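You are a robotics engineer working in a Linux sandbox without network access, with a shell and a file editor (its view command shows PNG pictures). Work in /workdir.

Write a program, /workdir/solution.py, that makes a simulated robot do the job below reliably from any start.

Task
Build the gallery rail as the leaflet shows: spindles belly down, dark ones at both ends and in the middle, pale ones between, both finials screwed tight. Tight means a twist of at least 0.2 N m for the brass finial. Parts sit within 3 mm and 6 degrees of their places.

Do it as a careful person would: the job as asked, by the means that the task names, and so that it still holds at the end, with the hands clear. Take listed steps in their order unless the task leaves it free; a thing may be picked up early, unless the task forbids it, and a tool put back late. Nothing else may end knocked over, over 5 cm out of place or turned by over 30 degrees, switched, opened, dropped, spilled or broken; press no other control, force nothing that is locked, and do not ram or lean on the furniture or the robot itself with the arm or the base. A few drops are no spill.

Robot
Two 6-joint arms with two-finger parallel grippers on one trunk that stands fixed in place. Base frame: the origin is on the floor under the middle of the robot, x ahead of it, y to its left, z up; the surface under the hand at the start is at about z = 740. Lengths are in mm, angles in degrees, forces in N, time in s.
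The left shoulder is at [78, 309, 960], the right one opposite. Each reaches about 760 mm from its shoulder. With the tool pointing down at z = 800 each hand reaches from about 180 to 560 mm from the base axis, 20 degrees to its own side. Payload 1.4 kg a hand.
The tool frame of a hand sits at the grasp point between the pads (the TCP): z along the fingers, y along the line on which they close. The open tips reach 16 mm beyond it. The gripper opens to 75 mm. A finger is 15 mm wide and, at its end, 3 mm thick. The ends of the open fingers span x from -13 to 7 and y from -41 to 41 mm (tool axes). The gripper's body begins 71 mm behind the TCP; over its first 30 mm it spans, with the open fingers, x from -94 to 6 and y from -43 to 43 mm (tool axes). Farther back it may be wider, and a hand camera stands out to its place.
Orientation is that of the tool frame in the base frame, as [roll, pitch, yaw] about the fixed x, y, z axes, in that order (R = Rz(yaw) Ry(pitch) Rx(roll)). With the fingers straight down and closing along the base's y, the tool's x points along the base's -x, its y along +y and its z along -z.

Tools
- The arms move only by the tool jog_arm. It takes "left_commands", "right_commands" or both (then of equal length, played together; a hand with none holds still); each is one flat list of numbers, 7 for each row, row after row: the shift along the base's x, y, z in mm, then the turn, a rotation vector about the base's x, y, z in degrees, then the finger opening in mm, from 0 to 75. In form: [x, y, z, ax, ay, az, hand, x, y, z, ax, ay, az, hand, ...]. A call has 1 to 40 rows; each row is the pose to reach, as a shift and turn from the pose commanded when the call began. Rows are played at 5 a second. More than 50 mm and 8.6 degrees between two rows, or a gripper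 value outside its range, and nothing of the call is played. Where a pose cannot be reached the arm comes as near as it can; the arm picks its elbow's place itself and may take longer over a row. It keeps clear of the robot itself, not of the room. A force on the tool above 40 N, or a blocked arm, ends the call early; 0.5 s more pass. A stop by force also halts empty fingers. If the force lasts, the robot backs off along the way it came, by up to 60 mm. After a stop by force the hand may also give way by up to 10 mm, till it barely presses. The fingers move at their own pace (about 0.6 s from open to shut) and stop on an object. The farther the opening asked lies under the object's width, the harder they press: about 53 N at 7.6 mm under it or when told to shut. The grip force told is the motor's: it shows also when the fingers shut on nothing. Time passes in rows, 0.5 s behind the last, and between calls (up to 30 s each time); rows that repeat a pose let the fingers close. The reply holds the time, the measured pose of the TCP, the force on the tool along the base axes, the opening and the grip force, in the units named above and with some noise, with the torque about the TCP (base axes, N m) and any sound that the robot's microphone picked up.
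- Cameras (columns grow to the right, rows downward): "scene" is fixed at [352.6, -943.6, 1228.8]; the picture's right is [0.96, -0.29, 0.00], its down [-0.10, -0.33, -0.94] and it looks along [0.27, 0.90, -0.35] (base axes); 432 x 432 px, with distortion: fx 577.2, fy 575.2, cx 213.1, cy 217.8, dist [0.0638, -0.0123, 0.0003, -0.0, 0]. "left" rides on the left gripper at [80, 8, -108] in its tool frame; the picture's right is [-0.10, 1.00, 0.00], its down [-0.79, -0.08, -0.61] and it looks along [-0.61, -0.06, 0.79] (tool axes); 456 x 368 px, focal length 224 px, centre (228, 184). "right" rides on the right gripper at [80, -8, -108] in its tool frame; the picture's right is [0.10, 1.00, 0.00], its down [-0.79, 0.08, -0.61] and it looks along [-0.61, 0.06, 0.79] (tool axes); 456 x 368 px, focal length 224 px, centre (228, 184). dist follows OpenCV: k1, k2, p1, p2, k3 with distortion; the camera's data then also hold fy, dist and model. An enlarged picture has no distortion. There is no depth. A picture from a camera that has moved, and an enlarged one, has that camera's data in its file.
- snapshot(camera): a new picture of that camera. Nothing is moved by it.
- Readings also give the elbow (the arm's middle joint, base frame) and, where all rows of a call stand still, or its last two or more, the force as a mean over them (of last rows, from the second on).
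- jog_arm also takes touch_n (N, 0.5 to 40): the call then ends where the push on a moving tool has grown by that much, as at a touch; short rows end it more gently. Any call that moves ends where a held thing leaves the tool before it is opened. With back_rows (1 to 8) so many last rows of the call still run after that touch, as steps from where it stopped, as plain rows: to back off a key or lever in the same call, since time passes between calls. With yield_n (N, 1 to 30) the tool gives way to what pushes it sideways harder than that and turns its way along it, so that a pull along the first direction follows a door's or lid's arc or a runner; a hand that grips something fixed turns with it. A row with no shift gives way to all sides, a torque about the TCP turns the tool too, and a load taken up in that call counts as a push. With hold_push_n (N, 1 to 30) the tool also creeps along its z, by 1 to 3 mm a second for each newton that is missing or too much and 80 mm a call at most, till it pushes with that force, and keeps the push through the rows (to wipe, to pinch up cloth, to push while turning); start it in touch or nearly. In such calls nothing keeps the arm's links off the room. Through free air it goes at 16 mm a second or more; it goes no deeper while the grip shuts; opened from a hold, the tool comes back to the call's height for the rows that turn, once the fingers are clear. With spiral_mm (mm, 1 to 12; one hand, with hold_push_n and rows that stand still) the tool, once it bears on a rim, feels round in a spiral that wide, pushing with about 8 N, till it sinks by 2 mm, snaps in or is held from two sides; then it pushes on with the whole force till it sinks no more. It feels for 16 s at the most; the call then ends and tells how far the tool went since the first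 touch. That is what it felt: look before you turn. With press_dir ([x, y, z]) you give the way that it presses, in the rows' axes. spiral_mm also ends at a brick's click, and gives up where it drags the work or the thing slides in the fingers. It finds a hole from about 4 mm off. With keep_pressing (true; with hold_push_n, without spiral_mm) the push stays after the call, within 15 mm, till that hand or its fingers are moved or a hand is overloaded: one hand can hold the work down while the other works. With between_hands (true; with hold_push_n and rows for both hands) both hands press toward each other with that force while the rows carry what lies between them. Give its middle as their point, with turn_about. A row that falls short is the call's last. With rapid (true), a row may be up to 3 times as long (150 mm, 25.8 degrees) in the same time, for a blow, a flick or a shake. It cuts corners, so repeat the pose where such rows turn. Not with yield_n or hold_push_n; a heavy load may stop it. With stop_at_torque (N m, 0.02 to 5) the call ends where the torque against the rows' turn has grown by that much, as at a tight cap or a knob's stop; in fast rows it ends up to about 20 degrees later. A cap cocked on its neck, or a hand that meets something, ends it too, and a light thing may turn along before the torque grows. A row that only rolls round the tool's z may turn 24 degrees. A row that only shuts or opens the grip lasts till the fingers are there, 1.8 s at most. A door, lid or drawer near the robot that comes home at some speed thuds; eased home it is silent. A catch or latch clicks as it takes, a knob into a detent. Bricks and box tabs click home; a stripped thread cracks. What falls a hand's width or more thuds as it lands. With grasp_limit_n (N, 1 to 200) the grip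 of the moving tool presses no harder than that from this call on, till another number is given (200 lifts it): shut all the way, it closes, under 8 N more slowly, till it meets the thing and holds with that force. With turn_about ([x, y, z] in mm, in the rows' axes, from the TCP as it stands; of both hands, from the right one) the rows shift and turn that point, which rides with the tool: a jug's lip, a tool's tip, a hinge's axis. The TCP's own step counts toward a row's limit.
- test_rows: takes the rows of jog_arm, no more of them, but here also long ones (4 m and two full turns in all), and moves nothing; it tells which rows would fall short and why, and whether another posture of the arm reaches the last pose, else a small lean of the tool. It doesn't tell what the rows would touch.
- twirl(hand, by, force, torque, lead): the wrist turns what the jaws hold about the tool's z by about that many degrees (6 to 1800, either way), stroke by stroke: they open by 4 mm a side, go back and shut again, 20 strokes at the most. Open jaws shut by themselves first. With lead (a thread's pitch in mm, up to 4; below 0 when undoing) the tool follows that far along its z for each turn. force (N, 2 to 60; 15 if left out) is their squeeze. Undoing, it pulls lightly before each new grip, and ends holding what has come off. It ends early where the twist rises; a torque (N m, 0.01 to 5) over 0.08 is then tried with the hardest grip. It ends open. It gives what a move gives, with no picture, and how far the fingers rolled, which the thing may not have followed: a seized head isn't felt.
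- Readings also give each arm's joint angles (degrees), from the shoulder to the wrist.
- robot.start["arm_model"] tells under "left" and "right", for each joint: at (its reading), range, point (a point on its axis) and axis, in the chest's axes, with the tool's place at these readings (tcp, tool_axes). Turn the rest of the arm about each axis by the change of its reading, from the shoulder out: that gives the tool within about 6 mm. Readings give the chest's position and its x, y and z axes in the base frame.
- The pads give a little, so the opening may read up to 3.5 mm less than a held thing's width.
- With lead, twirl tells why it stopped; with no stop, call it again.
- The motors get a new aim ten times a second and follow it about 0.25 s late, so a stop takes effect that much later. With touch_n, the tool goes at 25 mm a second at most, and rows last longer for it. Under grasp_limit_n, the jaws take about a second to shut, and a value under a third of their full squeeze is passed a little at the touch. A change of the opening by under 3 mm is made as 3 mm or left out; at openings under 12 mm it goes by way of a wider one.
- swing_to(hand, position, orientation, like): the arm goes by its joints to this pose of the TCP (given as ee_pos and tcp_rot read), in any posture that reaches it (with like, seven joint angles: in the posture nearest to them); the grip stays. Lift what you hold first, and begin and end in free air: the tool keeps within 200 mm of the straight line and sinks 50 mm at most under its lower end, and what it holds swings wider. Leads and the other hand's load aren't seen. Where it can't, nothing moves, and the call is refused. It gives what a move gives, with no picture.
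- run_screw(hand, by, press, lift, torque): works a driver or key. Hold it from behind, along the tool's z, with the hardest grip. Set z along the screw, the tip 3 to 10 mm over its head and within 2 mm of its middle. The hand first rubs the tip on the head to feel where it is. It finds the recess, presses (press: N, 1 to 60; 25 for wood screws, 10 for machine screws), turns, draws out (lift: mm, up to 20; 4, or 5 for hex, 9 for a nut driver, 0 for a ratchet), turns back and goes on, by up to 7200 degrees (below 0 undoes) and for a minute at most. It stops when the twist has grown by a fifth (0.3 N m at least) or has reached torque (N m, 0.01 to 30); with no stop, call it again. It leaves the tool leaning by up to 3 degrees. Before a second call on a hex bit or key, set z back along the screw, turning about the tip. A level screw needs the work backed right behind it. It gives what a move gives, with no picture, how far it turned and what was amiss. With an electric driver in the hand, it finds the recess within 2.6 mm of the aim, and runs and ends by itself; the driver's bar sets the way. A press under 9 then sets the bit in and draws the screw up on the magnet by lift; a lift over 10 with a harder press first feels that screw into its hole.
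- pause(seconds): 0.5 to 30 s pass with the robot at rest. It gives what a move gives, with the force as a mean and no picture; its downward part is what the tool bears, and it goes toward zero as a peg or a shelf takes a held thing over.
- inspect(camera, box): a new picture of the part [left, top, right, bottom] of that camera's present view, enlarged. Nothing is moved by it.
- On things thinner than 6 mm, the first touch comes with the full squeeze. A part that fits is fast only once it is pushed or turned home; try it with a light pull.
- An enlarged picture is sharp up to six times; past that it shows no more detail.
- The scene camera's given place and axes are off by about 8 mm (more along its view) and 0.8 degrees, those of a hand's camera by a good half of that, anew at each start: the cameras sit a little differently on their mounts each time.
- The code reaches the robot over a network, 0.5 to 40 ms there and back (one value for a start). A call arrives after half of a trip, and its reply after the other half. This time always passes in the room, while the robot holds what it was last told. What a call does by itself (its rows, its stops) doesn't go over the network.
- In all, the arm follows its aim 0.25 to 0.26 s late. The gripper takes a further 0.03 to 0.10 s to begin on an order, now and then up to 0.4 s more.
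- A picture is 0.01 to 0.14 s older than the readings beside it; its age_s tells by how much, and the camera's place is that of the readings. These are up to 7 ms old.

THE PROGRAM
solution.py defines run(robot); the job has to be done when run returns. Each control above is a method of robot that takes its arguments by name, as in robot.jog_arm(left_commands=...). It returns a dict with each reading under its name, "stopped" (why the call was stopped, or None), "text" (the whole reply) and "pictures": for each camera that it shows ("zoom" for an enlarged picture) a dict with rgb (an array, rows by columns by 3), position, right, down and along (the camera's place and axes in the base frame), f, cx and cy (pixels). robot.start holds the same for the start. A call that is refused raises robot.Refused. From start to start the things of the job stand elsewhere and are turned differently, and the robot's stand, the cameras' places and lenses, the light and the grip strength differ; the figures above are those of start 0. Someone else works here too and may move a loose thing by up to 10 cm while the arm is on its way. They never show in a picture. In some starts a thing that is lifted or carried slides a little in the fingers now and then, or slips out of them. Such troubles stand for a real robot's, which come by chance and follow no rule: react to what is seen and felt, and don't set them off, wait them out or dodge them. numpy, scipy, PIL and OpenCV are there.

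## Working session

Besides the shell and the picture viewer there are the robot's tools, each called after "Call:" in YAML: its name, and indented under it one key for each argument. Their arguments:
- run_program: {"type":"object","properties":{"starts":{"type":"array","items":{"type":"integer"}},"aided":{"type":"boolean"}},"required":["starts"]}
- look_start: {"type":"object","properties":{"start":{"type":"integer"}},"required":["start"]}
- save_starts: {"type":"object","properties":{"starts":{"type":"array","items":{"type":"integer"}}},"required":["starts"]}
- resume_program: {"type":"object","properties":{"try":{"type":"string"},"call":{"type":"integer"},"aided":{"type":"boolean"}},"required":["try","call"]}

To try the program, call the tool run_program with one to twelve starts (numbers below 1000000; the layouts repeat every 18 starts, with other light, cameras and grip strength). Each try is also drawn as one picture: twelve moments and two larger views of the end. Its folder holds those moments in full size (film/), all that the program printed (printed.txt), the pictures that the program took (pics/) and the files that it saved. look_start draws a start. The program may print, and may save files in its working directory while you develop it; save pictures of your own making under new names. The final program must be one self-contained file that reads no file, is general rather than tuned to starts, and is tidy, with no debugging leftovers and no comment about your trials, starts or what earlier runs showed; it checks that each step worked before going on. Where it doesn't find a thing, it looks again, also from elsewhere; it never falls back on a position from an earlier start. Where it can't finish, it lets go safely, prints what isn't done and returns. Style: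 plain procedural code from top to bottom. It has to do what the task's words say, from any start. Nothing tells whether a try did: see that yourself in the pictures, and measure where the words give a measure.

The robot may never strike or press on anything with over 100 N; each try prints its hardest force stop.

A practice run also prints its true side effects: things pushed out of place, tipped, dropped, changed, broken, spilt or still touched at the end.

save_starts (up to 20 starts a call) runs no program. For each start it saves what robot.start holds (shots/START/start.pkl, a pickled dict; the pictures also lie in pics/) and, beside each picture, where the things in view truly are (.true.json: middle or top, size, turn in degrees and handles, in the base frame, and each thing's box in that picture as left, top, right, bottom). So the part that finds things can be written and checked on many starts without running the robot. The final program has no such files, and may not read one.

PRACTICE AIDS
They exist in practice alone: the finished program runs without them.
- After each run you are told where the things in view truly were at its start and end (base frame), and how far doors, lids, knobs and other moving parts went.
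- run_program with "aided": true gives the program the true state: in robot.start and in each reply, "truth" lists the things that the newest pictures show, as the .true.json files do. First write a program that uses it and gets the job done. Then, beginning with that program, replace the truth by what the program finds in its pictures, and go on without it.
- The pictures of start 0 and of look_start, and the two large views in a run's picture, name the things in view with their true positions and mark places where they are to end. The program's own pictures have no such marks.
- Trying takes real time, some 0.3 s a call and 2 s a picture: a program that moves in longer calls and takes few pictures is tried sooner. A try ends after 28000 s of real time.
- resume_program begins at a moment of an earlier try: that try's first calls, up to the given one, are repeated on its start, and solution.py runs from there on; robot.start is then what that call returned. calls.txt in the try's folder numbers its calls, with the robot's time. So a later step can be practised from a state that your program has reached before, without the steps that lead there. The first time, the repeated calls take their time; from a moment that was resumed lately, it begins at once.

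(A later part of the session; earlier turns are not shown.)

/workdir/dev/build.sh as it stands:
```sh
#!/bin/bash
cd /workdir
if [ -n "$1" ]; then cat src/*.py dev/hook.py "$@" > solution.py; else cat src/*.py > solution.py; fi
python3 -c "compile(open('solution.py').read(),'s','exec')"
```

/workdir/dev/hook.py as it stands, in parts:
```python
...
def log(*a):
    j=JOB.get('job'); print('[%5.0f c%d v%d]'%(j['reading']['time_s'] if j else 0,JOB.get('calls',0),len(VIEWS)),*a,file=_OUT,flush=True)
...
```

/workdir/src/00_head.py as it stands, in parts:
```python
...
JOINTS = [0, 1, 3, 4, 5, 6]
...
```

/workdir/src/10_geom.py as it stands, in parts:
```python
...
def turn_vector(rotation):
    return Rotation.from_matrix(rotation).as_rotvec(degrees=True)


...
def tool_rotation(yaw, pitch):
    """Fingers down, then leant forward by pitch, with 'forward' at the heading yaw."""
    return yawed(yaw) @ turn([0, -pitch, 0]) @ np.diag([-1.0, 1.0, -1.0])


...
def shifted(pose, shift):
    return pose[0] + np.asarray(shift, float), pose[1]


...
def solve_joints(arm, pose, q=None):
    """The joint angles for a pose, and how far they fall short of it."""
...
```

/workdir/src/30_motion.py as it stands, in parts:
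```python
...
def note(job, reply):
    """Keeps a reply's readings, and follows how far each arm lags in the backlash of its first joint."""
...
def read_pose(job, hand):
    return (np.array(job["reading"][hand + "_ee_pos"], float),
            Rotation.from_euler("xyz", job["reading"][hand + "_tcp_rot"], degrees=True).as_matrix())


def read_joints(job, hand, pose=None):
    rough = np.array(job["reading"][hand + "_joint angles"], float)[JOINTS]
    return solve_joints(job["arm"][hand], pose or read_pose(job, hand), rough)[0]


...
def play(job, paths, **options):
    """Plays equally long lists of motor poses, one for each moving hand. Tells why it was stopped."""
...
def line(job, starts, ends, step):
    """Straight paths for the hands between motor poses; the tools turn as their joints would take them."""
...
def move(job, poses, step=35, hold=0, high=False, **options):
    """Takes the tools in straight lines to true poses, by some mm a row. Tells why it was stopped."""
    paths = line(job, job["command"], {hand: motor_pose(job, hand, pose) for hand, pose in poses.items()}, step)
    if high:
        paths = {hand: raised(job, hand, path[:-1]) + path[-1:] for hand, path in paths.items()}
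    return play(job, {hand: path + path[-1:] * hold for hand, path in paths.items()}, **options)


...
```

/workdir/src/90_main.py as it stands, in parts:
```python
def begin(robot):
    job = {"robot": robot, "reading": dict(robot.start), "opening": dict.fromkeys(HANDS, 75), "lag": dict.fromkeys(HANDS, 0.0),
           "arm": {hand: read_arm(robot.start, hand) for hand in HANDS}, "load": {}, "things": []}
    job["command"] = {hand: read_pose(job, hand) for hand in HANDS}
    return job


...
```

```bash
cd /workdir && cat > dev/j2.py <<'EOF'
def run(robot):
    job=begin(robot); hand='left'; arm=job['arm'][hand]
    def show(tag):
        qc=solve_joints(arm,job['command'][hand],read_joints(job,hand))[0]; raw=np.array(job['reading'][hand+'_joint angles'])[JOINTS]
        log(tag,'raw',raw,'raw-cmd',raw-qc,'pos-base',read_pose(job,hand)[0]-base[0],'F',job['reading'][hand+'_force'])
    pose=(np.array([520,170,930.]),tool_rotation(-15,20))
    move(job,{hand:pose},35,2); base=job['command'][hand]; show('arrive')
    for k in range(4): play(job,{hand:[base]}); show('same')
    for k in range(3): note(job,robot.pause(seconds=3)); show('pause')
    for ax in (2,0,1):
        for s in list(np.arange(0.5,8.1,0.5))+list(np.arange(7.5,-0.1,-0.5)):
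            play(job,{hand:[shifted(base,-np.eye(3)[ax]*s)]}); show('%d %.1f'%(ax,-s))
EOF
dev/build.sh dev/j2.py
```

```text
(no output)
```

Call:
run_program:
  starts: [7]

```text
start 7: the program ran to its end; ended at 88 s after 104 calls; force stops 0; side effects: none; picture: runs/014_start7/film.png
truly, at the start (base frame, mm): bottom rail middle [599.0, -46.0, 798.0], turned -96.0 degrees; top rail middle [435.0, -55.0, 747.0], turned -89.0 degrees; end post middle [505.0, 189.0, 775.0], turned -50.0 degrees; end post middle [365.0, -156.0, 775.0], turned 176.0 degrees; dark spindle middle [522.0, 255.0, 797.0], turned -85.0 degrees; pale spindle middle [566.0, 259.0, 797.0], turned -85.0 degrees; pale spindle middle [581.0, -352.0, 797.0], turned -96.0 degrees; dark spindle middle [538.0, -347.0, 797.0], turned -96.0 degrees; dark spindle middle [609.0, 263.0, 797.0], turned -85.0 degrees; pale spindle middle [494.0, -343.0, 797.0], turned -96.0 degrees; pale spindle middle [653.0, 267.0, 797.0], turned -85.0 degrees; dark spindle middle [625.0, -357.0, 797.0], turned -96.0 degrees; brass finial middle [499.0, 374.0, 757.0], turned -56.0 degrees; brass finial middle [507.0, -430.0, 757.0], turned -89.0 degrees; spindle block middle [588.0, 261.0, 751.0], turned -85.0 degrees; spindle block middle [560.0, -350.0, 751.0], turned -96.0 degrees
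truly, at the end (base frame, mm): bottom rail middle [599.0, -46.0, 798.0], turned -96.0 degrees; top rail middle [435.0, -55.0, 747.0], turned -89.0 degrees; end post middle [505.0, 189.0, 775.0], turned -50.0 degrees; end post middle [365.0, -156.0, 775.0], turned 176.0 degrees; dark spindle middle [522.0, 255.0, 797.0], turned -85.0 degrees; pale spindle middle [566.0, 259.0, 797.0], turned -85.0 degrees; pale spindle middle [581.0, -352.0, 797.0], turned -96.0 degrees; dark spindle middle [538.0, -347.0, 797.0], turned -96.0 degrees; dark spindle middle [609.0, 263.0, 797.0], turned -85.0 degrees; pale spindle middle [494.0, -343.0, 797.0], turned -96.0 degrees; pale spindle middle [653.0, 267.0, 797.0], turned -85.0 degrees; dark spindle middle [625.0, -357.0, 797.0], turned -96.0 degrees; brass finial middle [499.0, 374.0, 757.0], turned -56.0 degrees; brass finial middle [507.0, -430.0, 757.0], turned -89.0 degrees; spindle block middle [588.0, 261.0, 751.0], turned -85.0 degrees; leaflet middle [786.0, -180.0, 873.0], turned -86.0 degrees
```

```bash
cd /workdir && cut -d']' -f2- runs/014_start7/out.txt | sed 's/  */ /g'
```

```text
 arrive raw [15.6 38.5 62.6 58.3 90. 0.7] raw-cmd [-0.21 0.5 -1.13 1.2 -0.3 -0.07] pos-base [-0.24 0.92 1.27] F [-0.6, 1.2, 0.0]
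 same raw [15.6 38.5 62.6 58.3 90. 0.7] raw-cmd [-0.21 0.5 -1.13 1.2 -0.3 -0.07] pos-base [-0.24 0.92 1.27] F [-1.3, 1.0, -1.0]
 same raw [15.6 38.5 62.6 58.3 90. 0.7] raw-cmd [-0.21 0.5 -1.13 1.2 -0.3 -0.07] pos-base [-0.24 0.92 1.27] F [-1.4, 0.4, -0.7]
 same raw [15.6 38.5 62.6 58.3 90. 0.7] raw-cmd [-0.21 0.5 -1.13 1.2 -0.3 -0.07] pos-base [-0.24 0.92 1.27] F [-1.4, 0.5, 0.3]
 same raw [15.6 38.5 62.6 58.3 90. 0.7] raw-cmd [-0.21 0.5 -1.13 1.2 -0.3 -0.07] pos-base [-0.24 0.92 1.27] F [-1.2, 0.7, -0.1]
 pause raw [15.6 38.5 62.5 58.3 90. 0.7] raw-cmd [-0.21 0.5 -1.23 1.2 -0.3 -0.07] pos-base [-0.14 0.82 1.27] F [-1.3, 0.5, -0.9]
 pause raw [15.6 38.5 62.5 58.3 90. 0.7] raw-cmd [-0.21 0.5 -1.23 1.2 -0.3 -0.07] pos-base [-0.14 0.82 1.27] F [-1.3, 0.3, -0.8]
 pause raw [15.6 38.5 62.5 58.3 90. 0.7] raw-cmd [-0.21 0.5 -1.23 1.2 -0.3 -0.07] pos-base [-0.14 0.72 1.17] F [-1.2, -0.1, 0.6]
 2 -0.5 raw [15.5 38.4 62.6 58.1 90. 0.8] raw-cmd [-0.31 0.4 -1.25 1.12 -0.3 0.03] pos-base [0.46 1.22 1.87] F [7.0, -2.2, 1.9]
 2 -1.0 raw [15.7 38.5 62.6 58.1 90. 0.8] raw-cmd [-0.11 0.5 -1.38 1.23 -0.3 0.03] pos-base [0.26 0.42 1.37] F [-0.2, 1.2, 0.4]
 2 -1.5 raw [15.7 38.5 62.8 57.8 90. 0.8] raw-cmd [-0.11 0.51 -1.3 1.05 -0.3 0.03] pos-base [0.86 0.02 0.87] F [0.5, -0.4, 0.7]
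 2 -2.0 raw [15.7 38.3 63.4 57.4 90.1 0.8] raw-cmd [-0.11 0.31 -0.82 0.77 -0.2 0.03] pos-base [-0.04 -0.28 -1.03] F [9.8, -1.5, 2.0]
 2 -2.5 raw [15.7 38.4 63.4 57.4 90. 0.8] raw-cmd [-0.11 0.42 -0.94 0.88 -0.3 0.03] pos-base [-0.04 0.52 -1.83] F [0.5, 0.5, 1.1]
 2 -3.0 raw [15.7 38.4 63.5 57.2 90. 0.8] raw-cmd [-0.11 0.42 -0.96 0.8 -0.3 0.03] pos-base [ 0.36 0.52 -2.03] F [1.0, -0.2, 0.7]
 2 -3.5 raw [15.7 38.4 63.7 57. 90. 0.8] raw-cmd [-0.11 0.42 -0.87 0.71 -0.3 0.03] pos-base [ 0.06 0.32 -2.83] F [0.9, -0.5, 0.7]
 2 -4.0 raw [15.6 38.3 64.2 56.7 90. 0.8] raw-cmd [-0.21 0.33 -0.49 0.53 -0.3 0.03] pos-base [-0.04 0.62 -4.33] F [5.6, -0.3, 2.4]
 2 -4.5 raw [15.7 38.3 64.1 56.7 90.1 0.8] raw-cmd [-0.11 0.33 -0.71 0.65 -0.2 0.03] pos-base [-0.14 0.52 -4.63] F [0.6, -0.6, 1.1]
 2 -5.0 raw [15.7 38.4 64.1 56.8 90.1 0.8] raw-cmd [-0.11 0.43 -0.83 0.86 -0.2 0.03] pos-base [-0.14 0.52 -4.73] F [-0.5, 0.7, -0.4]
 2 -5.5 raw [15.7 38.4 64.1 56.8 90.1 0.8] raw-cmd [-0.11 0.43 -0.94 0.97 -0.2 0.03] pos-base [-0.14 0.52 -4.63] F [1.2, -0.1, 0.3]
 2 -6.0 raw [15.7 38.3 64.7 56.3 90.1 0.8] raw-cmd [-0.11 0.33 -0.46 0.59 -0.2 0.03] pos-base [-0.54 0.42 -6.63] F [4.0, -2.0, 1.3]
 2 -6.5 raw [15.7 38.3 64.7 56.3 90.1 0.8] raw-cmd [-0.11 0.34 -0.58 0.7 -0.2 0.03] pos-base [-0.64 0.42 -6.83] F [1.6, 0.4, 1.4]
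 2 -7.0 raw [15.7 38.2 65. 56.2 90.1 0.8] raw-cmd [-0.11 0.24 -0.39 0.72 -0.2 0.03] pos-base [-1.14 0.82 -7.53] F [3.9, -0.9, 1.4]
 2 -7.5 raw [15.7 38.2 65.5 55.5 90.3 0.8] raw-cmd [-0.11 0.24 -0.01 0.13 0. 0.03] pos-base [-0.74 0.72 -9.63] F [2.1, -0.6, 1.0]
 2 -8.0 raw [15.7 38.2 65.5 55.5 90.3 0.8] raw-cmd [-0.11 0.24 -0.12 0.25 0. 0.03] pos-base [-0.84 0.72 -9.63] F [1.8, -0.6, 0.9]
 2 -7.5 raw [15.7 38.2 65.5 55.5 90.3 0.8] raw-cmd [-0.11 0.24 -0.01 0.13 0. 0.03] pos-base [-0.84 0.72 -9.63] F [1.1, -0.3, 0.6]
 2 -7.0 raw [15.7 38.2 65.5 55.6 90.3 0.8] raw-cmd [-0.11 0.24 0.11 0.12 0. 0.03] pos-base [-0.74 0.82 -9.63] F [0.5, 0.0, 0.1]
 2 -6.5 raw [15.7 38.2 65.5 55.6 90.3 0.8] raw-cmd [-0.11 0.24 0.22 0. 0. 0.03] pos-base [-0.64 0.82 -9.53] F [1.1, 0.6, -1.0]
 2 -6.0 raw [15.8 38.2 65.4 55.6 90.3 0.8] raw-cmd [-0.01 0.24 0.24 -0.11 0. 0.03] pos-base [-0.74 0.32 -9.33] F [-0.2, 0.4, -0.7]
 2 -5.5 raw [15.7 38.3 65.4 55.6 90.3 0.8] raw-cmd [-0.11 0.33 0.35 -0.22 0. 0.03] pos-base [-0.54 0.42 -9.13] F [-0.2, 0.9, -0.9]
 2 -5.0 raw [15.7 38.3 65.2 55.7 90.3 0.8] raw-cmd [-0.11 0.33 0.27 -0.24 0. 0.03] pos-base [ 0.06 0.82 -8.73] F [-0.7, 0.9, -0.3]
 2 -4.5 raw [15.8 38.3 64.8 56. 90.3 0.8] raw-cmd [-0.01 0.33 -0.01 -0.05 0. 0.03] pos-base [ 0.16 -0.08 -7.03] F [-4.4, 2.6, -2.6]
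 2 -4.0 raw [15.8 38.3 64.8 55.9 90.3 0.8] raw-cmd [-0.01 0.33 0.11 -0.27 0. 0.03] pos-base [ 0.26 0.12 -6.93] F [-1.6, 0.8, -1.1]
 2 -3.5 raw [15.8 38.3 64.7 56.1 90.3 0.8] raw-cmd [-0.01 0.32 0.12 -0.19 0. 0.03] pos-base [-0.24 0.02 -6.63] F [-0.8, 1.4, -1.1]
 2 -3.0 raw [15.8 38.3 64.7 56.1 90.3 0.8] raw-cmd [-0.01 0.32 0.24 -0.3 0. 0.03] pos-base [-0.24 0.02 -6.73] F [-1.9, -0.1, -1.7]
 2 -2.5 raw [15.8 38.3 64.3 56.4 90.3 0.8] raw-cmd [-0.01 0.32 -0.04 -0.12 0. 0.03] pos-base [ 0.56 -0.28 -4.83] F [-1.4, 0.9, -2.2]
 2 -2.0 raw [15.8 38.2 64.4 56.3 90.3 0.8] raw-cmd [-0.01 0.21 0.18 -0.33 0. 0.03] pos-base [ 0.36 -0.38 -4.53] F [6.9, -1.4, 0.1]
 2 -1.5 raw [15.8 38.3 64.4 56.3 90.3 0.8] raw-cmd [-0.01 0.31 0.3 -0.45 0. 0.03] pos-base [ 0.56 0.02 -5.03] F [-0.2, 0.7, -0.5]
 2 -1.0 raw [15.8 38.3 64.4 56.3 90.3 0.8] raw-cmd [-0.01 0.31 0.42 -0.56 0. 0.03] pos-base [ 0.56 0.02 -4.93] F [-0.7, 0.2, -1.3]
 2 -0.5 raw [15.8 38.3 64.1 56.7 90.3 0.8] raw-cmd [-0.01 0.3 0.24 -0.28 0. 0.03] pos-base [ 0.06 -0.18 -3.63] F [-1.8, 0.8, -3.4]
 2 -0.0 raw [15.8 38.3 64.1 56.7 90.3 0.8] raw-cmd [-0.01 0.3 0.37 -0.4 0. 0.03] pos-base [ 0.26 0.32 -4.13] F [-1.0, 0.6, -0.1]
 0 -0.5 raw [15.8 38.3 64.1 56.7 90.3 0.8] raw-cmd [-0.03 0.43 0.14 -0.31 -0. 0.02] pos-base [ 0.26 0.32 -4.13] F [-0.5, 1.0, -1.1]
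 0 -1.0 raw [15.8 38.2 64.2 56.6 90.3 0.8] raw-cmd [-0.05 0.47 0.02 -0.32 -0.01 0. ] pos-base [ 0.16 0.42 -3.53] F [3.0, -0.4, 0.4]
 0 -1.5 raw [15.8 38.2 64.2 56.6 90.3 0.8] raw-cmd [-0.06 0.6 -0.2 -0.24 -0.01 -0.01] pos-base [-0.04 0.02 -3.63] F [1.8, 0.7, -0.6]
 0 -2.0 raw [15.8 37.9 64.5 56.6 90.3 0.8] raw-cmd [-0.08 0.44 -0.12 -0.15 -0.02 -0.03] pos-base [-0.94 0.12 -2.53] F [2.5, -1.3, 0.7]
 0 -2.5 raw [15.8 37.9 64.5 56.6 90.3 0.8] raw-cmd [-0.1 0.57 -0.34 -0.07 -0.03 -0.04] pos-base [-0.94 0.12 -2.63] F [3.0, 0.1, -0.1]
 0 -3.0 raw [15.9 37.6 65.2 56.4 90.3 0.8] raw-cmd [-0.02 0.41 0.14 -0.18 -0.03 -0.06] pos-base [-2.94 0.42 -3.63] F [-3.4, 1.1, -1.7]
 0 -3.5 raw [15.8 37.6 65.2 56.4 90.3 0.8] raw-cmd [-0.13 0.54 -0.08 -0.1 -0.04 -0.08] pos-base [-2.94 0.62 -3.53] F [1.3, -0.3, 0.4]
 0 -4.0 raw [15.8 37.3 65.6 56.3 90.3 0.8] raw-cmd [-0.15 0.37 0.1 -0.11 -0.05 -0.09] pos-base [-4.04 0.92 -3.23] F [1.5, -0.6, 0.0]
 0 -4.5 raw [15.8 37.3 65.6 56.3 90.3 0.8] raw-cmd [-0.17 0.51 -0.11 -0.03 -0.05 -0.11] pos-base [-4.04 0.92 -3.23] F [2.6, -1.1, 0.5]
 0 -5.0 raw [16. 36.9 66.1 56.2 90.4 0.9] raw-cmd [ 0.02 0.24 0.17 -0.05 0.04 -0.02] pos-base [-5.54 0.22 -2.93] F [2.3, -0.5, 0.2]
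 0 -5.5 raw [16. 36.9 66.1 56.2 90.4 0.9] raw-cmd [-0. 0.37 -0.04 0.03 0.04 -0.04] pos-base [-5.54 0.22 -3.03] F [2.4, 0.0, 0.7]
 0 -6.0 raw [16. 36.9 66.1 56.2 90.4 0.9] raw-cmd [-0.02 0.5 -0.25 0.12 0.03 -0.06] pos-base [-5.54 0.22 -3.03] F [2.4, -0.3, 0.4]
 0 -6.5 raw [16. 36.6 66.9 55.9 90.4 0.9] raw-cmd [-0.04 0.33 0.33 -0.1 0.02 -0.07] pos-base [-7.64 0.62 -3.73] F [2.0, -0.5, 0.0]
 0 -7.0 raw [16. 36.6 66.9 55.9 90.4 0.9] raw-cmd [-0.05 0.46 0.12 -0.02 0.02 -0.09] pos-base [-7.64 0.62 -3.83] F [2.1, 0.3, 0.7]
 0 -7.5 raw [16. 36.4 67.1 55.9 90.4 0.9] raw-cmd [-0.07 0.39 0.11 0.06 0.01 -0.11] pos-base [-8.24 0.72 -3.33] F [2.8, -0.1, 0.5]
 0 -8.0 raw [16. 36.4 67.1 55.8 90.4 0.9] raw-cmd [-0.09 0.52 -0.1 0.04 0. -0.12] pos-base [-8.14 0.72 -3.43] F [2.6, -0.5, 0.3]
 0 -7.5 raw [16. 36.4 67.1 55.9 90.4 0.9] raw-cmd [-0.07 0.39 0.11 0.06 0.01 -0.11] pos-base [-8.14 0.62 -3.43] F [0.6, 0.2, -1.0]
 0 -7.0 raw [16. 36.5 66.8 56. 90.4 0.9] raw-cmd [-0.05 0.36 0.02 0.08 0.02 -0.09] pos-base [-7.64 0.22 -2.93] F [-5.3, 2.5, -3.4]
 0 -6.5 raw [16. 36.5 66.9 55.9 90.4 0.9] raw-cmd [-0.04 0.23 0.33 -0.1 0.02 -0.07] pos-base [-7.54 0.52 -2.93] F [-1.5, 0.6, -1.2]
 0 -6.0 raw [16.1 36.5 66.5 56. 90.4 1. ] raw-cmd [ 0.08 0.1 0.15 -0.08 0.03 0.04] pos-base [-6.54 -0.38 -1.73] F [-2.9, 1.4, -1.1]
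 0 -5.5 raw [16.1 36.5 66.5 56. 90.4 0.9] raw-cmd [ 0.1 -0.03 0.36 -0.17 0.04 -0.04] pos-base [-6.34 -0.28 -1.43] F [-1.4, 0.6, -1.5]
 0 -5.0 raw [15.8 36.6 66.1 56.2 90.3 0.9] raw-cmd [-0.18 -0.06 0.17 -0.05 -0.06 -0.02] pos-base [-4.84 1.22 -0.13] F [-9.7, 2.3, -4.2]
 0 -4.5 raw [16. 36.6 66. 56.1 90.4 0.9] raw-cmd [ 0.03 -0.19 0.29 -0.23 0.05 -0.01] pos-base [-4.84 -0.58 0.67] F [-2.0, 1.0, -0.9]
 0 -4.0 raw [16. 36.7 65.8 56.2 90.4 0.9] raw-cmd [ 0.05 -0.23 0.3 -0.21 0.05 0.01] pos-base [-4.34 -0.88 0.57] F [-3.9, 1.1, -1.5]
 0 -3.5 raw [16. 36.7 65.6 56.3 90.4 0.9] raw-cmd [ 0.07 -0.36 0.32 -0.2 0.06 0.02] pos-base [-4.14 -0.48 1.47] F [-2.7, 0.9, -0.2]
 0 -3.0 raw [16. 37. 65.3 56.3 90.4 0.9] raw-cmd [ 0.08 -0.19 0.24 -0.28 0.07 0.04] pos-base [-3.14 -0.28 0.67] F [-2.7, 1.1, -0.1]
 0 -2.5 raw [16. 37. 65.3 56.3 90.4 0.9] raw-cmd [ 0.1 -0.33 0.46 -0.37 0.07 0.06] pos-base [-3.14 -0.28 0.77] F [-1.9, 0.9, 0.0]
 0 -2.0 raw [15.8 37.2 64.9 56.5 90.3 0.9] raw-cmd [-0.08 -0.26 0.28 -0.25 -0.02 0.07] pos-base [-1.64 0.62 1.07] F [-8.7, 1.1, -3.0]
 0 -1.5 raw [15.9 37.2 64.8 56.5 90.4 0.9] raw-cmd [ 0.04 -0.4 0.4 -0.34 0.09 0.09] pos-base [-1.84 -0.48 1.47] F [-2.9, 0.6, -0.6]
 0 -1.0 raw [15.9 37.2 64.8 56.5 90.4 0.9] raw-cmd [ 0.05 -0.53 0.62 -0.42 0.09 0.1 ] pos-base [-1.84 -0.48 1.47] F [-2.6, 0.3, -0.5]
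 0 -0.5 raw [15.9 37.5 64.3 56.6 90.4 0.9] raw-cmd [ 0.07 -0.37 0.34 -0.41 0.1 0.12] pos-base [-0.54 -0.78 0.97] F [-1.9, 0.6, -0.2]
 0 -0.0 raw [15.9 37.5 64.3 56.6 90.4 0.9] raw-cmd [ 0.09 -0.5 0.57 -0.5 0.1 0.13] pos-base [-0.44 -0.58 0.77] F [-2.7, 0.8, -0.3]
 1 -0.5 raw [16. 37.8 63.9 56.7 90.4 0.9] raw-cmd [ 0.13 -0.24 0.23 -0.42 0.08 0.08] pos-base [ 0.36 -1.38 0.97] F [-3.4, 0.4, -1.6]
 1 -1.0 raw [16. 37.8 64. 56.7 90.4 0.9] raw-cmd [ 0.07 -0.28 0.39 -0.45 0.06 0.02] pos-base [ 0.26 -1.58 0.97] F [-0.7, 0.6, 0.3]
 1 -1.5 raw [16. 37.9 63.7 56.9 90.4 0.9] raw-cmd [ 0.01 -0.22 0.16 -0.28 0.04 -0.03] pos-base [ 0.46 -1.88 1.17] F [-2.7, 1.3, -0.8]
 1 -2.0 raw [16. 37.9 63.7 56.9 90.4 0.9] raw-cmd [-0.05 -0.26 0.22 -0.3 0.02 -0.09] pos-base [ 0.46 -1.88 1.27] F [-2.3, 1.1, -0.5]
 1 -2.5 raw [16.1 38. 63.5 57. 90.4 1. ] raw-cmd [-0.01 -0.2 0.09 -0.23 -0. -0.04] pos-base [ 0.46 -2.68 1.47] F [-2.7, 0.6, -1.2]
 1 -3.0 raw [16.1 38. 63.5 57. 90.4 1. ] raw-cmd [-0.07 -0.24 0.15 -0.25 -0.03 -0.1 ] pos-base [ 0.36 -3.08 1.27] F [-2.8, 1.3, -0.2]
 1 -3.5 raw [16.1 38. 63.5 57. 90.4 1. ] raw-cmd [-0.13 -0.28 0.22 -0.28 -0.05 -0.15] pos-base [ 0.36 -2.98 1.37] F [-2.5, -0.1, -0.2]
 1 -4.0 raw [16.2 38. 63.5 57. 90.4 1. ] raw-cmd [-0.09 -0.32 0.29 -0.31 -0.07 -0.21] pos-base [ 0.36 -3.18 1.37] F [-2.1, 0.9, -0.9]
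 1 -4.5 raw [16.2 38. 63.3 57.2 90.4 1. ] raw-cmd [-0.15 -0.36 0.15 -0.13 -0.09 -0.27] pos-base [ 0.56 -3.38 2.27] F [-2.9, 0.0, -1.0]
 1 -5.0 raw [16.3 38. 63.3 57.1 90.5 1.2] raw-cmd [-0.11 -0.4 0.22 -0.26 -0.01 -0.12] pos-base [ 0.16 -4.68 2.17] F [-2.2, 0.4, -0.1]
 1 -5.5 raw [16.4 38. 63.3 57.2 90.5 1.2] raw-cmd [-0.07 -0.44 0.29 -0.19 -0.03 -0.18] pos-base [ 0.06 -4.88 2.17] F [-2.6, 0.9, -1.8]
 1 -6.0 raw [16.4 38. 63.3 57.1 90.5 1.2] raw-cmd [-0.13 -0.48 0.35 -0.31 -0.05 -0.23] pos-base [ 0.06 -4.88 2.17] F [-2.3, 1.1, -0.2]
 1 -6.5 raw [16.4 38. 63.3 57.1 90.5 1.2] raw-cmd [-0.19 -0.52 0.42 -0.34 -0.08 -0.29] pos-base [ 0.06 -4.88 2.17] F [-2.2, 0.3, -0.4]
 1 -7.0 raw [16.5 38.2 63.1 57.1 90.5 1.3] raw-cmd [-0.15 -0.36 0.29 -0.37 -0.1 -0.24] pos-base [ 0.36 -6.28 1.37] F [5.4, -1.6, 1.5]
 1 -7.5 raw [16.6 38.3 63.1 57.2 90.5 1.4] raw-cmd [-0.11 -0.31 0.36 -0.3 -0.12 -0.2 ] pos-base [ 0.16 -6.88 1.07] F [-2.3, 0.4, -0.4]
 1 -8.0 raw [16.7 38.3 63.1 57.2 90.6 1.5] raw-cmd [-0.06 -0.35 0.43 -0.32 -0.04 -0.15] pos-base [ 0.06 -7.38 1.07] F [-2.4, 1.1, -1.3]
 1 -7.5 raw [16.5 38.2 63.1 57.2 90.5 1.4] raw-cmd [-0.21 -0.41 0.36 -0.3 -0.12 -0.2 ] pos-base [ 0.36 -6.18 1.77] F [8.8, -2.5, 1.6]
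 1 -7.0 raw [16.7 38.3 63.1 57.2 90.5 1.5] raw-cmd [ 0.05 -0.26 0.29 -0.27 -0.1 -0.04] pos-base [-0.24 -6.98 1.17] F [0.2, 0.0, 0.2]
 1 -6.5 raw [16.6 38.3 63.1 57.2 90.5 1.4] raw-cmd [ 0.01 -0.22 0.22 -0.24 -0.08 -0.09] pos-base [-0.04 -6.58 1.17] F [0.2, -0.3, -0.1]
 1 -6.0 raw [16.6 38.3 63.1 57.2 90.5 1.4] raw-cmd [ 0.07 -0.18 0.15 -0.21 -0.05 -0.03] pos-base [ 0.06 -6.38 1.07] F [-0.9, 0.0, 0.2]
 1 -5.5 raw [16.5 38.3 63.1 57.2 90.5 1.4] raw-cmd [ 0.03 -0.14 0.09 -0.19 -0.03 0.02] pos-base [ 0.16 -6.18 0.97] F [0.3, -0.2, -0.4]
 1 -5.0 raw [16.5 38.3 63.1 57.2 90.5 1.4] raw-cmd [ 0.09 -0.1 0.02 -0.16 -0.01 0.08] pos-base [ 0.16 -6.18 0.97] F [0.5, 0.6, 0.7]
 1 -4.5 raw [16.5 38.3 63.1 57.2 90.5 1.4] raw-cmd [ 0.15 -0.06 -0.05 -0.13 0.01 0.13] pos-base [ 0.36 -5.88 0.97] F [-0.9, -0.7, 0.1]
 1 -4.0 raw [16.5 38.3 63.1 57.2 90.5 1.4] raw-cmd [ 0.21 -0.02 -0.11 -0.11 0.03 0.19] pos-base [ 0.36 -5.88 0.97] F [0.2, 0.0, -0.4]
 1 -3.5 raw [16.4 38.3 63.4 57.2 90.5 1.4] raw-cmd [ 0.17 0.02 0.12 -0.08 0.05 0.25] pos-base [-0.24 -4.68 -0.43] F [-1.6, -0.1, -0.8]
 1 -3.0 raw [16.4 38.3 63.4 57.2 90.5 1.4] raw-cmd [ 0.23 0.06 0.05 -0.05 0.07 0.3 ] pos-base [-0.24 -4.68 -0.33] F [-0.4, 0.3, -0.4]
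 1 -2.5 raw [16.3 38.2 63.4 57.2 90.5 1.3] raw-cmd [ 0.19 0. -0.01 -0.03 0.1 0.26] pos-base [-0.24 -3.68 -0.23] F [0.2, -0.9, 0.3]
 1 -2.0 raw [16.3 38.2 63.5 57.1 90.5 1.3] raw-cmd [ 0.25 0.04 0.02 -0.1 0.12 0.31] pos-base [-0.44 -3.68 -0.53] F [2.5, 0.0, 0.3]
 1 -1.5 raw [16.3 38.2 63.5 57.1 90.5 1.3] raw-cmd [ 0.31 0.08 -0.04 -0.08 0.14 0.37] pos-base [-0.54 -3.58 -0.53] F [1.9, 0.0, 0.3]
 1 -1.0 raw [16.1 38.2 63.5 57.1 90.5 1.2] raw-cmd [ 0.17 0.12 -0.11 -0.05 0.16 0.32] pos-base [ 0.06 -2.58 -0.53] F [0.8, -0.5, 0.3]
 1 -0.5 raw [16.1 38.2 63.5 57.1 90.5 1.2] raw-cmd [ 0.23 0.16 -0.17 -0.02 0.18 0.38] pos-base [ 0.06 -2.58 -0.63] F [0.6, -0.9, 0.4]
 1 -0.0 raw [16.1 38.2 63.5 57.1 90.5 1.2] raw-cmd [ 0.29 0.2 -0.23 0. 0.2 0.43] pos-base [ 0.06 -2.58 -0.63] F [1.8, -0.7, -0.9]
```

```bash
cd /workdir
cat > dev/j3.py <<'EOF'
def run(robot):
    job=begin(robot); hand='left'; arm=job['arm'][hand]
    def show(tag): log(tag,'read-cmd',read_pose(job,hand)[0]-job['command'][hand][0],turn_vector(read_pose(job,hand)[1]@job['command'][hand][1].T))
    P=lambda x,y,z,yaw=0,p=0:(np.array([x,y,z],float),tool_rotation(yaw,p))
    def go(p,step=35,**k): return play(job,line(job,job['command'],{hand:p},step),**k)
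    go(P(450,200,950)); show('a'); log(job['reading'].keys()); log(job['reading']['text'])
    base=job['command'][hand]
    def raw(d,**k):
        r=note(job,job['robot'].jog_arm(left_commands=[x for t in np.linspace(0,1,1+int(np.linalg.norm(d)//30+1))[1:] for x in (*(t*np.array(d,float)),0,0,0,75)],**k)); log('raw',d,read_pose(job,hand)[0],r['stopped'])
    raw([150,0,0]); log(job['reading']['text']); raw([0,0,0]); raw([-150,0,0]); raw([0,0,0])
    job['command'][hand]=read_pose(job,hand)
    go(P(300,330,800)); show('b')
    raw([0,0,-80]); raw([0,0,0]); raw([0,0,80]); 
    raw([0,0,-100],touch_n=3); log(job['reading']['text']); raw([0,0,0]); raw([0,0,50]);
    raw([0,0,-30]); raw([0,0,0],hold_push_n=10);log(job['reading']['text']); raw([0,0,0]); raw([0,0,50])
    raw([0,0,100])
    for k in range(3):
        for p in [P(450,200,900,-15,15),P(600,100,900,-30,45),P(300,80,900,0,0),P(480,130,900,-90,10),P(400,480,900,60,30),P(520,300,1000,0,30),P(520,300,850,0,30)]:
            go(p); show('c')
EOF
dev/build.sh dev/j3.py
```

```text
(no output)
```

Call:
run_program:
  starts: [7]

```text
start 7: the program ran to its end; ended at 66 s after 38 calls; force stops 0; side effects: none; picture: runs/015_start7/film.png
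truly, at the start (base frame, mm): bottom rail middle [599.0, -46.0, 798.0], turned -96.0 degrees; top rail middle [435.0, -55.0, 747.0], turned -89.0 degrees; end post middle [505.0, 189.0, 775.0], turned -50.0 degrees; end post middle [365.0, -156.0, 775.0], turned 176.0 degrees; dark spindle middle [522.0, 255.0, 797.0], turned -85.0 degrees; pale spindle middle [566.0, 259.0, 797.0], turned -85.0 degrees; pale spindle middle [581.0, -352.0, 797.0], turned -96.0 degrees; dark spindle middle [538.0, -347.0, 797.0], turned -96.0 degrees; dark spindle middle [609.0, 263.0, 797.0], turned -85.0 degrees; pale spindle middle [494.0, -343.0, 797.0], turned -96.0 degrees; pale spindle middle [653.0, 267.0, 797.0], turned -85.0 degrees; dark spindle middle [625.0, -357.0, 797.0], turned -96.0 degrees; brass finial middle [499.0, 374.0, 757.0], turned -56.0 degrees; brass finial middle [507.0, -430.0, 757.0], turned -89.0 degrees; spindle block middle [588.0, 261.0, 751.0], turned -85.0 degrees; spindle block middle [560.0, -350.0, 751.0], turned -96.0 degrees
truly, at the end (base frame, mm): bottom rail middle [599.0, -46.0, 798.0], turned -96.0 degrees; top rail middle [435.0, -55.0, 747.0], turned -89.0 degrees; end post middle [505.0, 189.0, 775.0], turned -50.0 degrees; end post middle [365.0, -156.0, 775.0], turned 176.0 degrees; dark spindle middle [522.0, 255.0, 797.0], turned -85.0 degrees; pale spindle middle [566.0, 259.0, 797.0], turned -85.0 degrees; pale spindle middle [581.0, -352.0, 797.0], turned -96.0 degrees; dark spindle middle [538.0, -347.0, 797.0], turned -96.0 degrees; dark spindle middle [609.0, 263.0, 797.0], turned -85.0 degrees; pale spindle middle [494.0, -343.0, 797.0], turned -96.0 degrees; pale spindle middle [653.0, 267.0, 797.0], turned -85.0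 degrees; dark spindle middle [625.0, -357.0, 797.0], turned -96.0 degrees; brass finial middle [499.0, 374.0, 757.0], turned -56.0 degrees; brass finial middle [507.0, -430.0, 757.0], turned -89.0 degrees; spindle block middle [588.0, 261.0, 751.0], turned -85.0 degrees; spindle block middle [560.0, -350.0, 751.0], turned -96.0 degrees
```

```bash
cd /workdir && grep -v '^right_\|^chest' runs/015_start7/out.txt | cut -c1-420
```

```text
[    2 c1 v0] a read-cmd [ 0.5 -1.1  3. ] [-0.  -0.7 -0.2]
[    2 c1 v0] dict_keys(['stopped', 'text', 'time_s', 'left_ee_pos', 'left_tcp_rot', 'left_force', 'left_ft_torque', 'left_finger_gap', 'left_grip_force', 'left_joint angles', 'left_elbow', 'right_ee_pos', 'right_tcp_rot', 'right_force', 'right_ft_torque', 'right_finger_gap', 'right_grip_force', 'right_joint angles', 'right_elbow', 'chest position', 'chest axes', 'pictures', 'arm_model', "left joints allow a turn abo
[    2 c1 v0] time_s: 2.4
left_ee_pos: [450.5, 198.9, 953.0]
left_tcp_rot: [180.0, 0.7, 179.8]
left_force: [-1.1, 1.8, 0.2]
left_ft_torque: [-0.05, 0.01, -0.09]
left_finger_gap: 75.0
left_grip_force: 0.1
left_joint angles: [13.2, 41.0, 0.0, 54.8, 83.4, 90.2, 13.0]
left_elbow: [248.0, 255.9, 1158.9]
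left joints allow a turn about the tool's z of: [130.0, -100.0]
[    2 c2 v0]    < jog_arm None left hand out of reach, approached as far as the arm can: row 1 (row 1: joint 4 at its end (1 is at the shoulder); short by 8.0 mm and 0.0 degrees)
[    3 c2 v0] raw [150, 0, 0] [467.1 197.2 951.8] None
[    3 c2 v0] time_s: 3.1
left_ee_pos: [467.1, 197.2, 951.8]
left_tcp_rot: [180.0, 0.3, -179.9]
left_force: [-1.8, 0.3, -1.2]
left_ft_torque: [0.0, 0.05, -0.04]
left_finger_gap: 75.0
left_grip_force: 0.1
left_joint angles: [12.9, 47.6, 0.0, 43.6, 88.4, 90.1, 13.0]
left_elbow: [269.9, 252.0, 1138.1]
left hand out of reach, approached as far as the arm can: row 1 (row 1: joint 4 at its end (1 is at the shoulder); short by 8.0 mm and 0.0 degrees)
left joints allow a turn about the tool's z of: [130.0, -100.0]
[    4 c3 v0] raw [0, 0, 0] [467.8 197.1 953.1] None
[    6 c4 v0] raw [-150, 0, 0] [313.9 202.  945.3] None
[    6 c5 v0] raw [0, 0, 0] [311.3 203.2 942.8] None
[    8 c6 v0] b read-cmd [ 6.6 -1.6  9.6] [-0.2 -1.8  0.1]
[    9 c7 v0] raw [0, 0, -80] [304.7 328.2 754.1] None
[   10 c8 v0] raw [0, 0, 0] [304.8 328.2 754.5] None
[   11 c9 v0] raw [0, 0, 80] [305.1 327.8 804.3] None
[   11 c10 v0]    < jog_arm stopped in row 1 (left hand): the force on the tool changed by as much as was asked; the commanded pose now lies on the row's line, as far along as the tool got stopped in row 1 (left hand): the force on the tool changed by as much as was asked; the commanded pose now lies on the row's line, as far along as the tool got
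[   12 c10 v0] raw [0, 0, -100] [305.5 328.7 803.1] stopped in row 1 (left hand): the force on the tool changed by as much as was asked; the commanded pose now lies on the row's line, as far along as the tool got
[   12 c10 v0] time_s: 12.1
left_ee_pos: [305.5, 328.7, 803.1]
left_tcp_rot: [179.7, 1.4, 180.0]
left_force: [-1.7, 0.2, -0.6]
left_ft_torque: [0.03, -0.03, 0.0]
left_finger_gap: 75.0
left_grip_force: 0.0
left_joint angles: [-5.6, 17.0, 0.0, 128.6, 33.0, 90.1, -5.6]
left_elbow: [157.0, 309.0, 1212.1]
left joints allow a turn about the tool's z of: [120.0, -130.0]
stopped in row 1 (left hand): the force on the tool changed by as much as was asked; the commanded pose now lies on the row's line, as far along as the tool got
[   13 c11 v0] raw [0, 0, 0] [305.5 328.1 802.9] None
[   14 c12 v0] raw [0, 0, 50] [304.5 328.2 851.7] None
[   15 c13 v0] raw [0, 0, -30] [305.3 328.4 825.5] None
[   16 c14 v0] raw [0, 0, 0] [306.1 328.  821. ] None
[   16 c14 v0] time_s: 15.5
left_ee_pos: [306.1, 328.0, 821.0]
left_tcp_rot: [-179.9, 1.7, 180.0]
left_force: [5.0, 0.8, -0.1]
left_ft_torque: [0.01, 0.1, -0.02]
left_finger_gap: 75.0
left_grip_force: 0.1
left_joint angles: [-5.6, 14.1, 0.0, 127.2, 37.1, 89.8, -5.6]
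left_elbow: [143.9, 308.1, 1216.0]
left joints allow a turn about the tool's z of: [120.0, -130.0]
[   16 c15 v0] raw [0, 0, 0] [304.9 328.  820.8] None
[   17 c16 v0] raw [0, 0, 50] [304.2 326.9 866. ] None
[   18 c17 v0] raw [0, 0, 100] [303.8 326.5 967.2] None
[   18 c18 v0]    < jog_arm None left hand out of reach, approached as far as the arm can: row 7 (row 7: joint 4 at its end (1 is at the shoulder); short by 8.0 mm and 0.0 degrees)
[   20 c18 v0] c read-cmd [ -1.4   2.2 166.4] [-1.2  -1.54  0.28]
[   22 c19 v0] c read-cmd [ -4.4   4.9 155.8] [-0.72  1.2   0.81]
[   22 c20 v0]    < jog_arm None left hand out of reach, approached as far as the arm can: row 7 (row 7: joint 4 at its end (1 is at the shoulder); short by 22.0 mm and 4.0 degrees)
[   24 c20 v0] c read-cmd [ 89.2   5.7 158.1] [ -4.46 -14.14  -8.2 ]
[   24 c21 v0]    < jog_arm None left hand out of reach, approached as far as the arm can: row 2 (row 2: joint 4 at its end (1 is at the shoulder); short by 17.0 mm and 8.0 degrees)
[   25 c21 v0] c read-cmd [-78.9 -38.2 164.5] [-7.68 -0.24 74.24]
[   30 c22 v0] c read-cmd [-78.3 -40.1 161.1] [ -6.58 -25.35  69.54]
[   30 c23 v0]    < jog_arm None left hand out of reach, approached as far as the arm can: row 8 (row 8: joint 4 at its end (1 is at the shoulder); short by 21.0 mm and 5.0 degrees)
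[   32 c23 v0] c read-cmd [-90.7 -21.8 151. ] [-25.72  -9.11  74.81]
[   33 c24 v0] c read-cmd [-88.8 -22.2 148.9] [-25.44  -8.93  74.75]
[   35 c25 v0] c read-cmd [-90.  -22.6 150.4] [-7.67 -7.29 78.43]
[   36 c26 v0] c read-cmd [-89.4 -20.8 151.5] [-42.64  14.29  65.7 ]
[   36 c27 v0]    < jog_arm None left hand out of reach, approached as far as the arm can: row 6 (row 6: joint 4 at its end (1 is at the shoulder); short by 16.0 mm and 3.0 degrees)
[   38 c27 v0] c read-cmd [ 28.2 -13.3 150.1] [ -1.32 -20.94  68.38]
[   38 c28 v0]    < jog_arm None left hand out of reach, approached as far as the arm can: row 11 (row 11: joint 4 at its end (1 is at the shoulder); short by 9.0 mm and 4.0 degrees)
[   41 c28 v0] c read-cmd [ -1.9 -19.8 140.5] [-18.03  13.76  79.27]
[   41 c29 v0]    < jog_arm None left hand out of reach, approached as far as the arm can: row 20 (row 20: joint 6 at its end (1 is at the shoulder); short by 12.0 mm and 5.0 degrees)
[   46 c29 v0] c read-cmd [  5.4 -34.2 149.5] [ -3.08 -41.5   64.28]
[   48 c30 v0] c read-cmd [  3.8 -31.6 148. ] [-37.5  -18.66  64.95]
[   49 c31 v0] c read-cmd [  5.2 -31.9 150.9] [-37.24 -18.55  64.73]
[   51 c32 v0] c read-cmd [  4.9 -29.3 148.7] [-23.39 -12.94  72.3 ]
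[   53 c33 v0] c read-cmd [  5.2 -27.7 150.9] [-55.04  10.39  53.38]
[   53 c34 v0]    < jog_arm None left hand out of reach, approached as far as the arm can: row 9 (row 9: joint 4, 6 at its end (1 is at the shoulder); short by 23.0 mm and 4.0 degrees)
[   55 c34 v0] c read-cmd [ 29.  -29.9 149.1] [ -3.42 -20.66  72.05]
[   55 c35 v0]    < jog_arm None left hand out of reach, approached as far as the arm can: row 11 (row 11: joint 4 at its end (1 is at the shoulder); short by 16.0 mm and 7.0 degrees)
[   58 c35 v0] c read-cmd [ -3.6 -38.1 139.7] [-17.78  15.47  86.46]
[   58 c36 v0]    < jog_arm None left hand out of reach, approached as far as the arm can: row 18 (row 18: joint 6 at its end (1 is at the shoulder); short by 7.0 mm and 4.0 degrees)
[   62 c36 v0] c read-cmd [  9.8 -81.2 149. ] [ -8.13 -39.37  58.14]
[   64 c37 v0] c read-cmd [  5.7 -78.  148. ] [-38.25 -13.08  58.89]
[   66 c38 v0] c read-cmd [  7.9 -79.5 151.1] [-38.24 -13.31  58.64]
```

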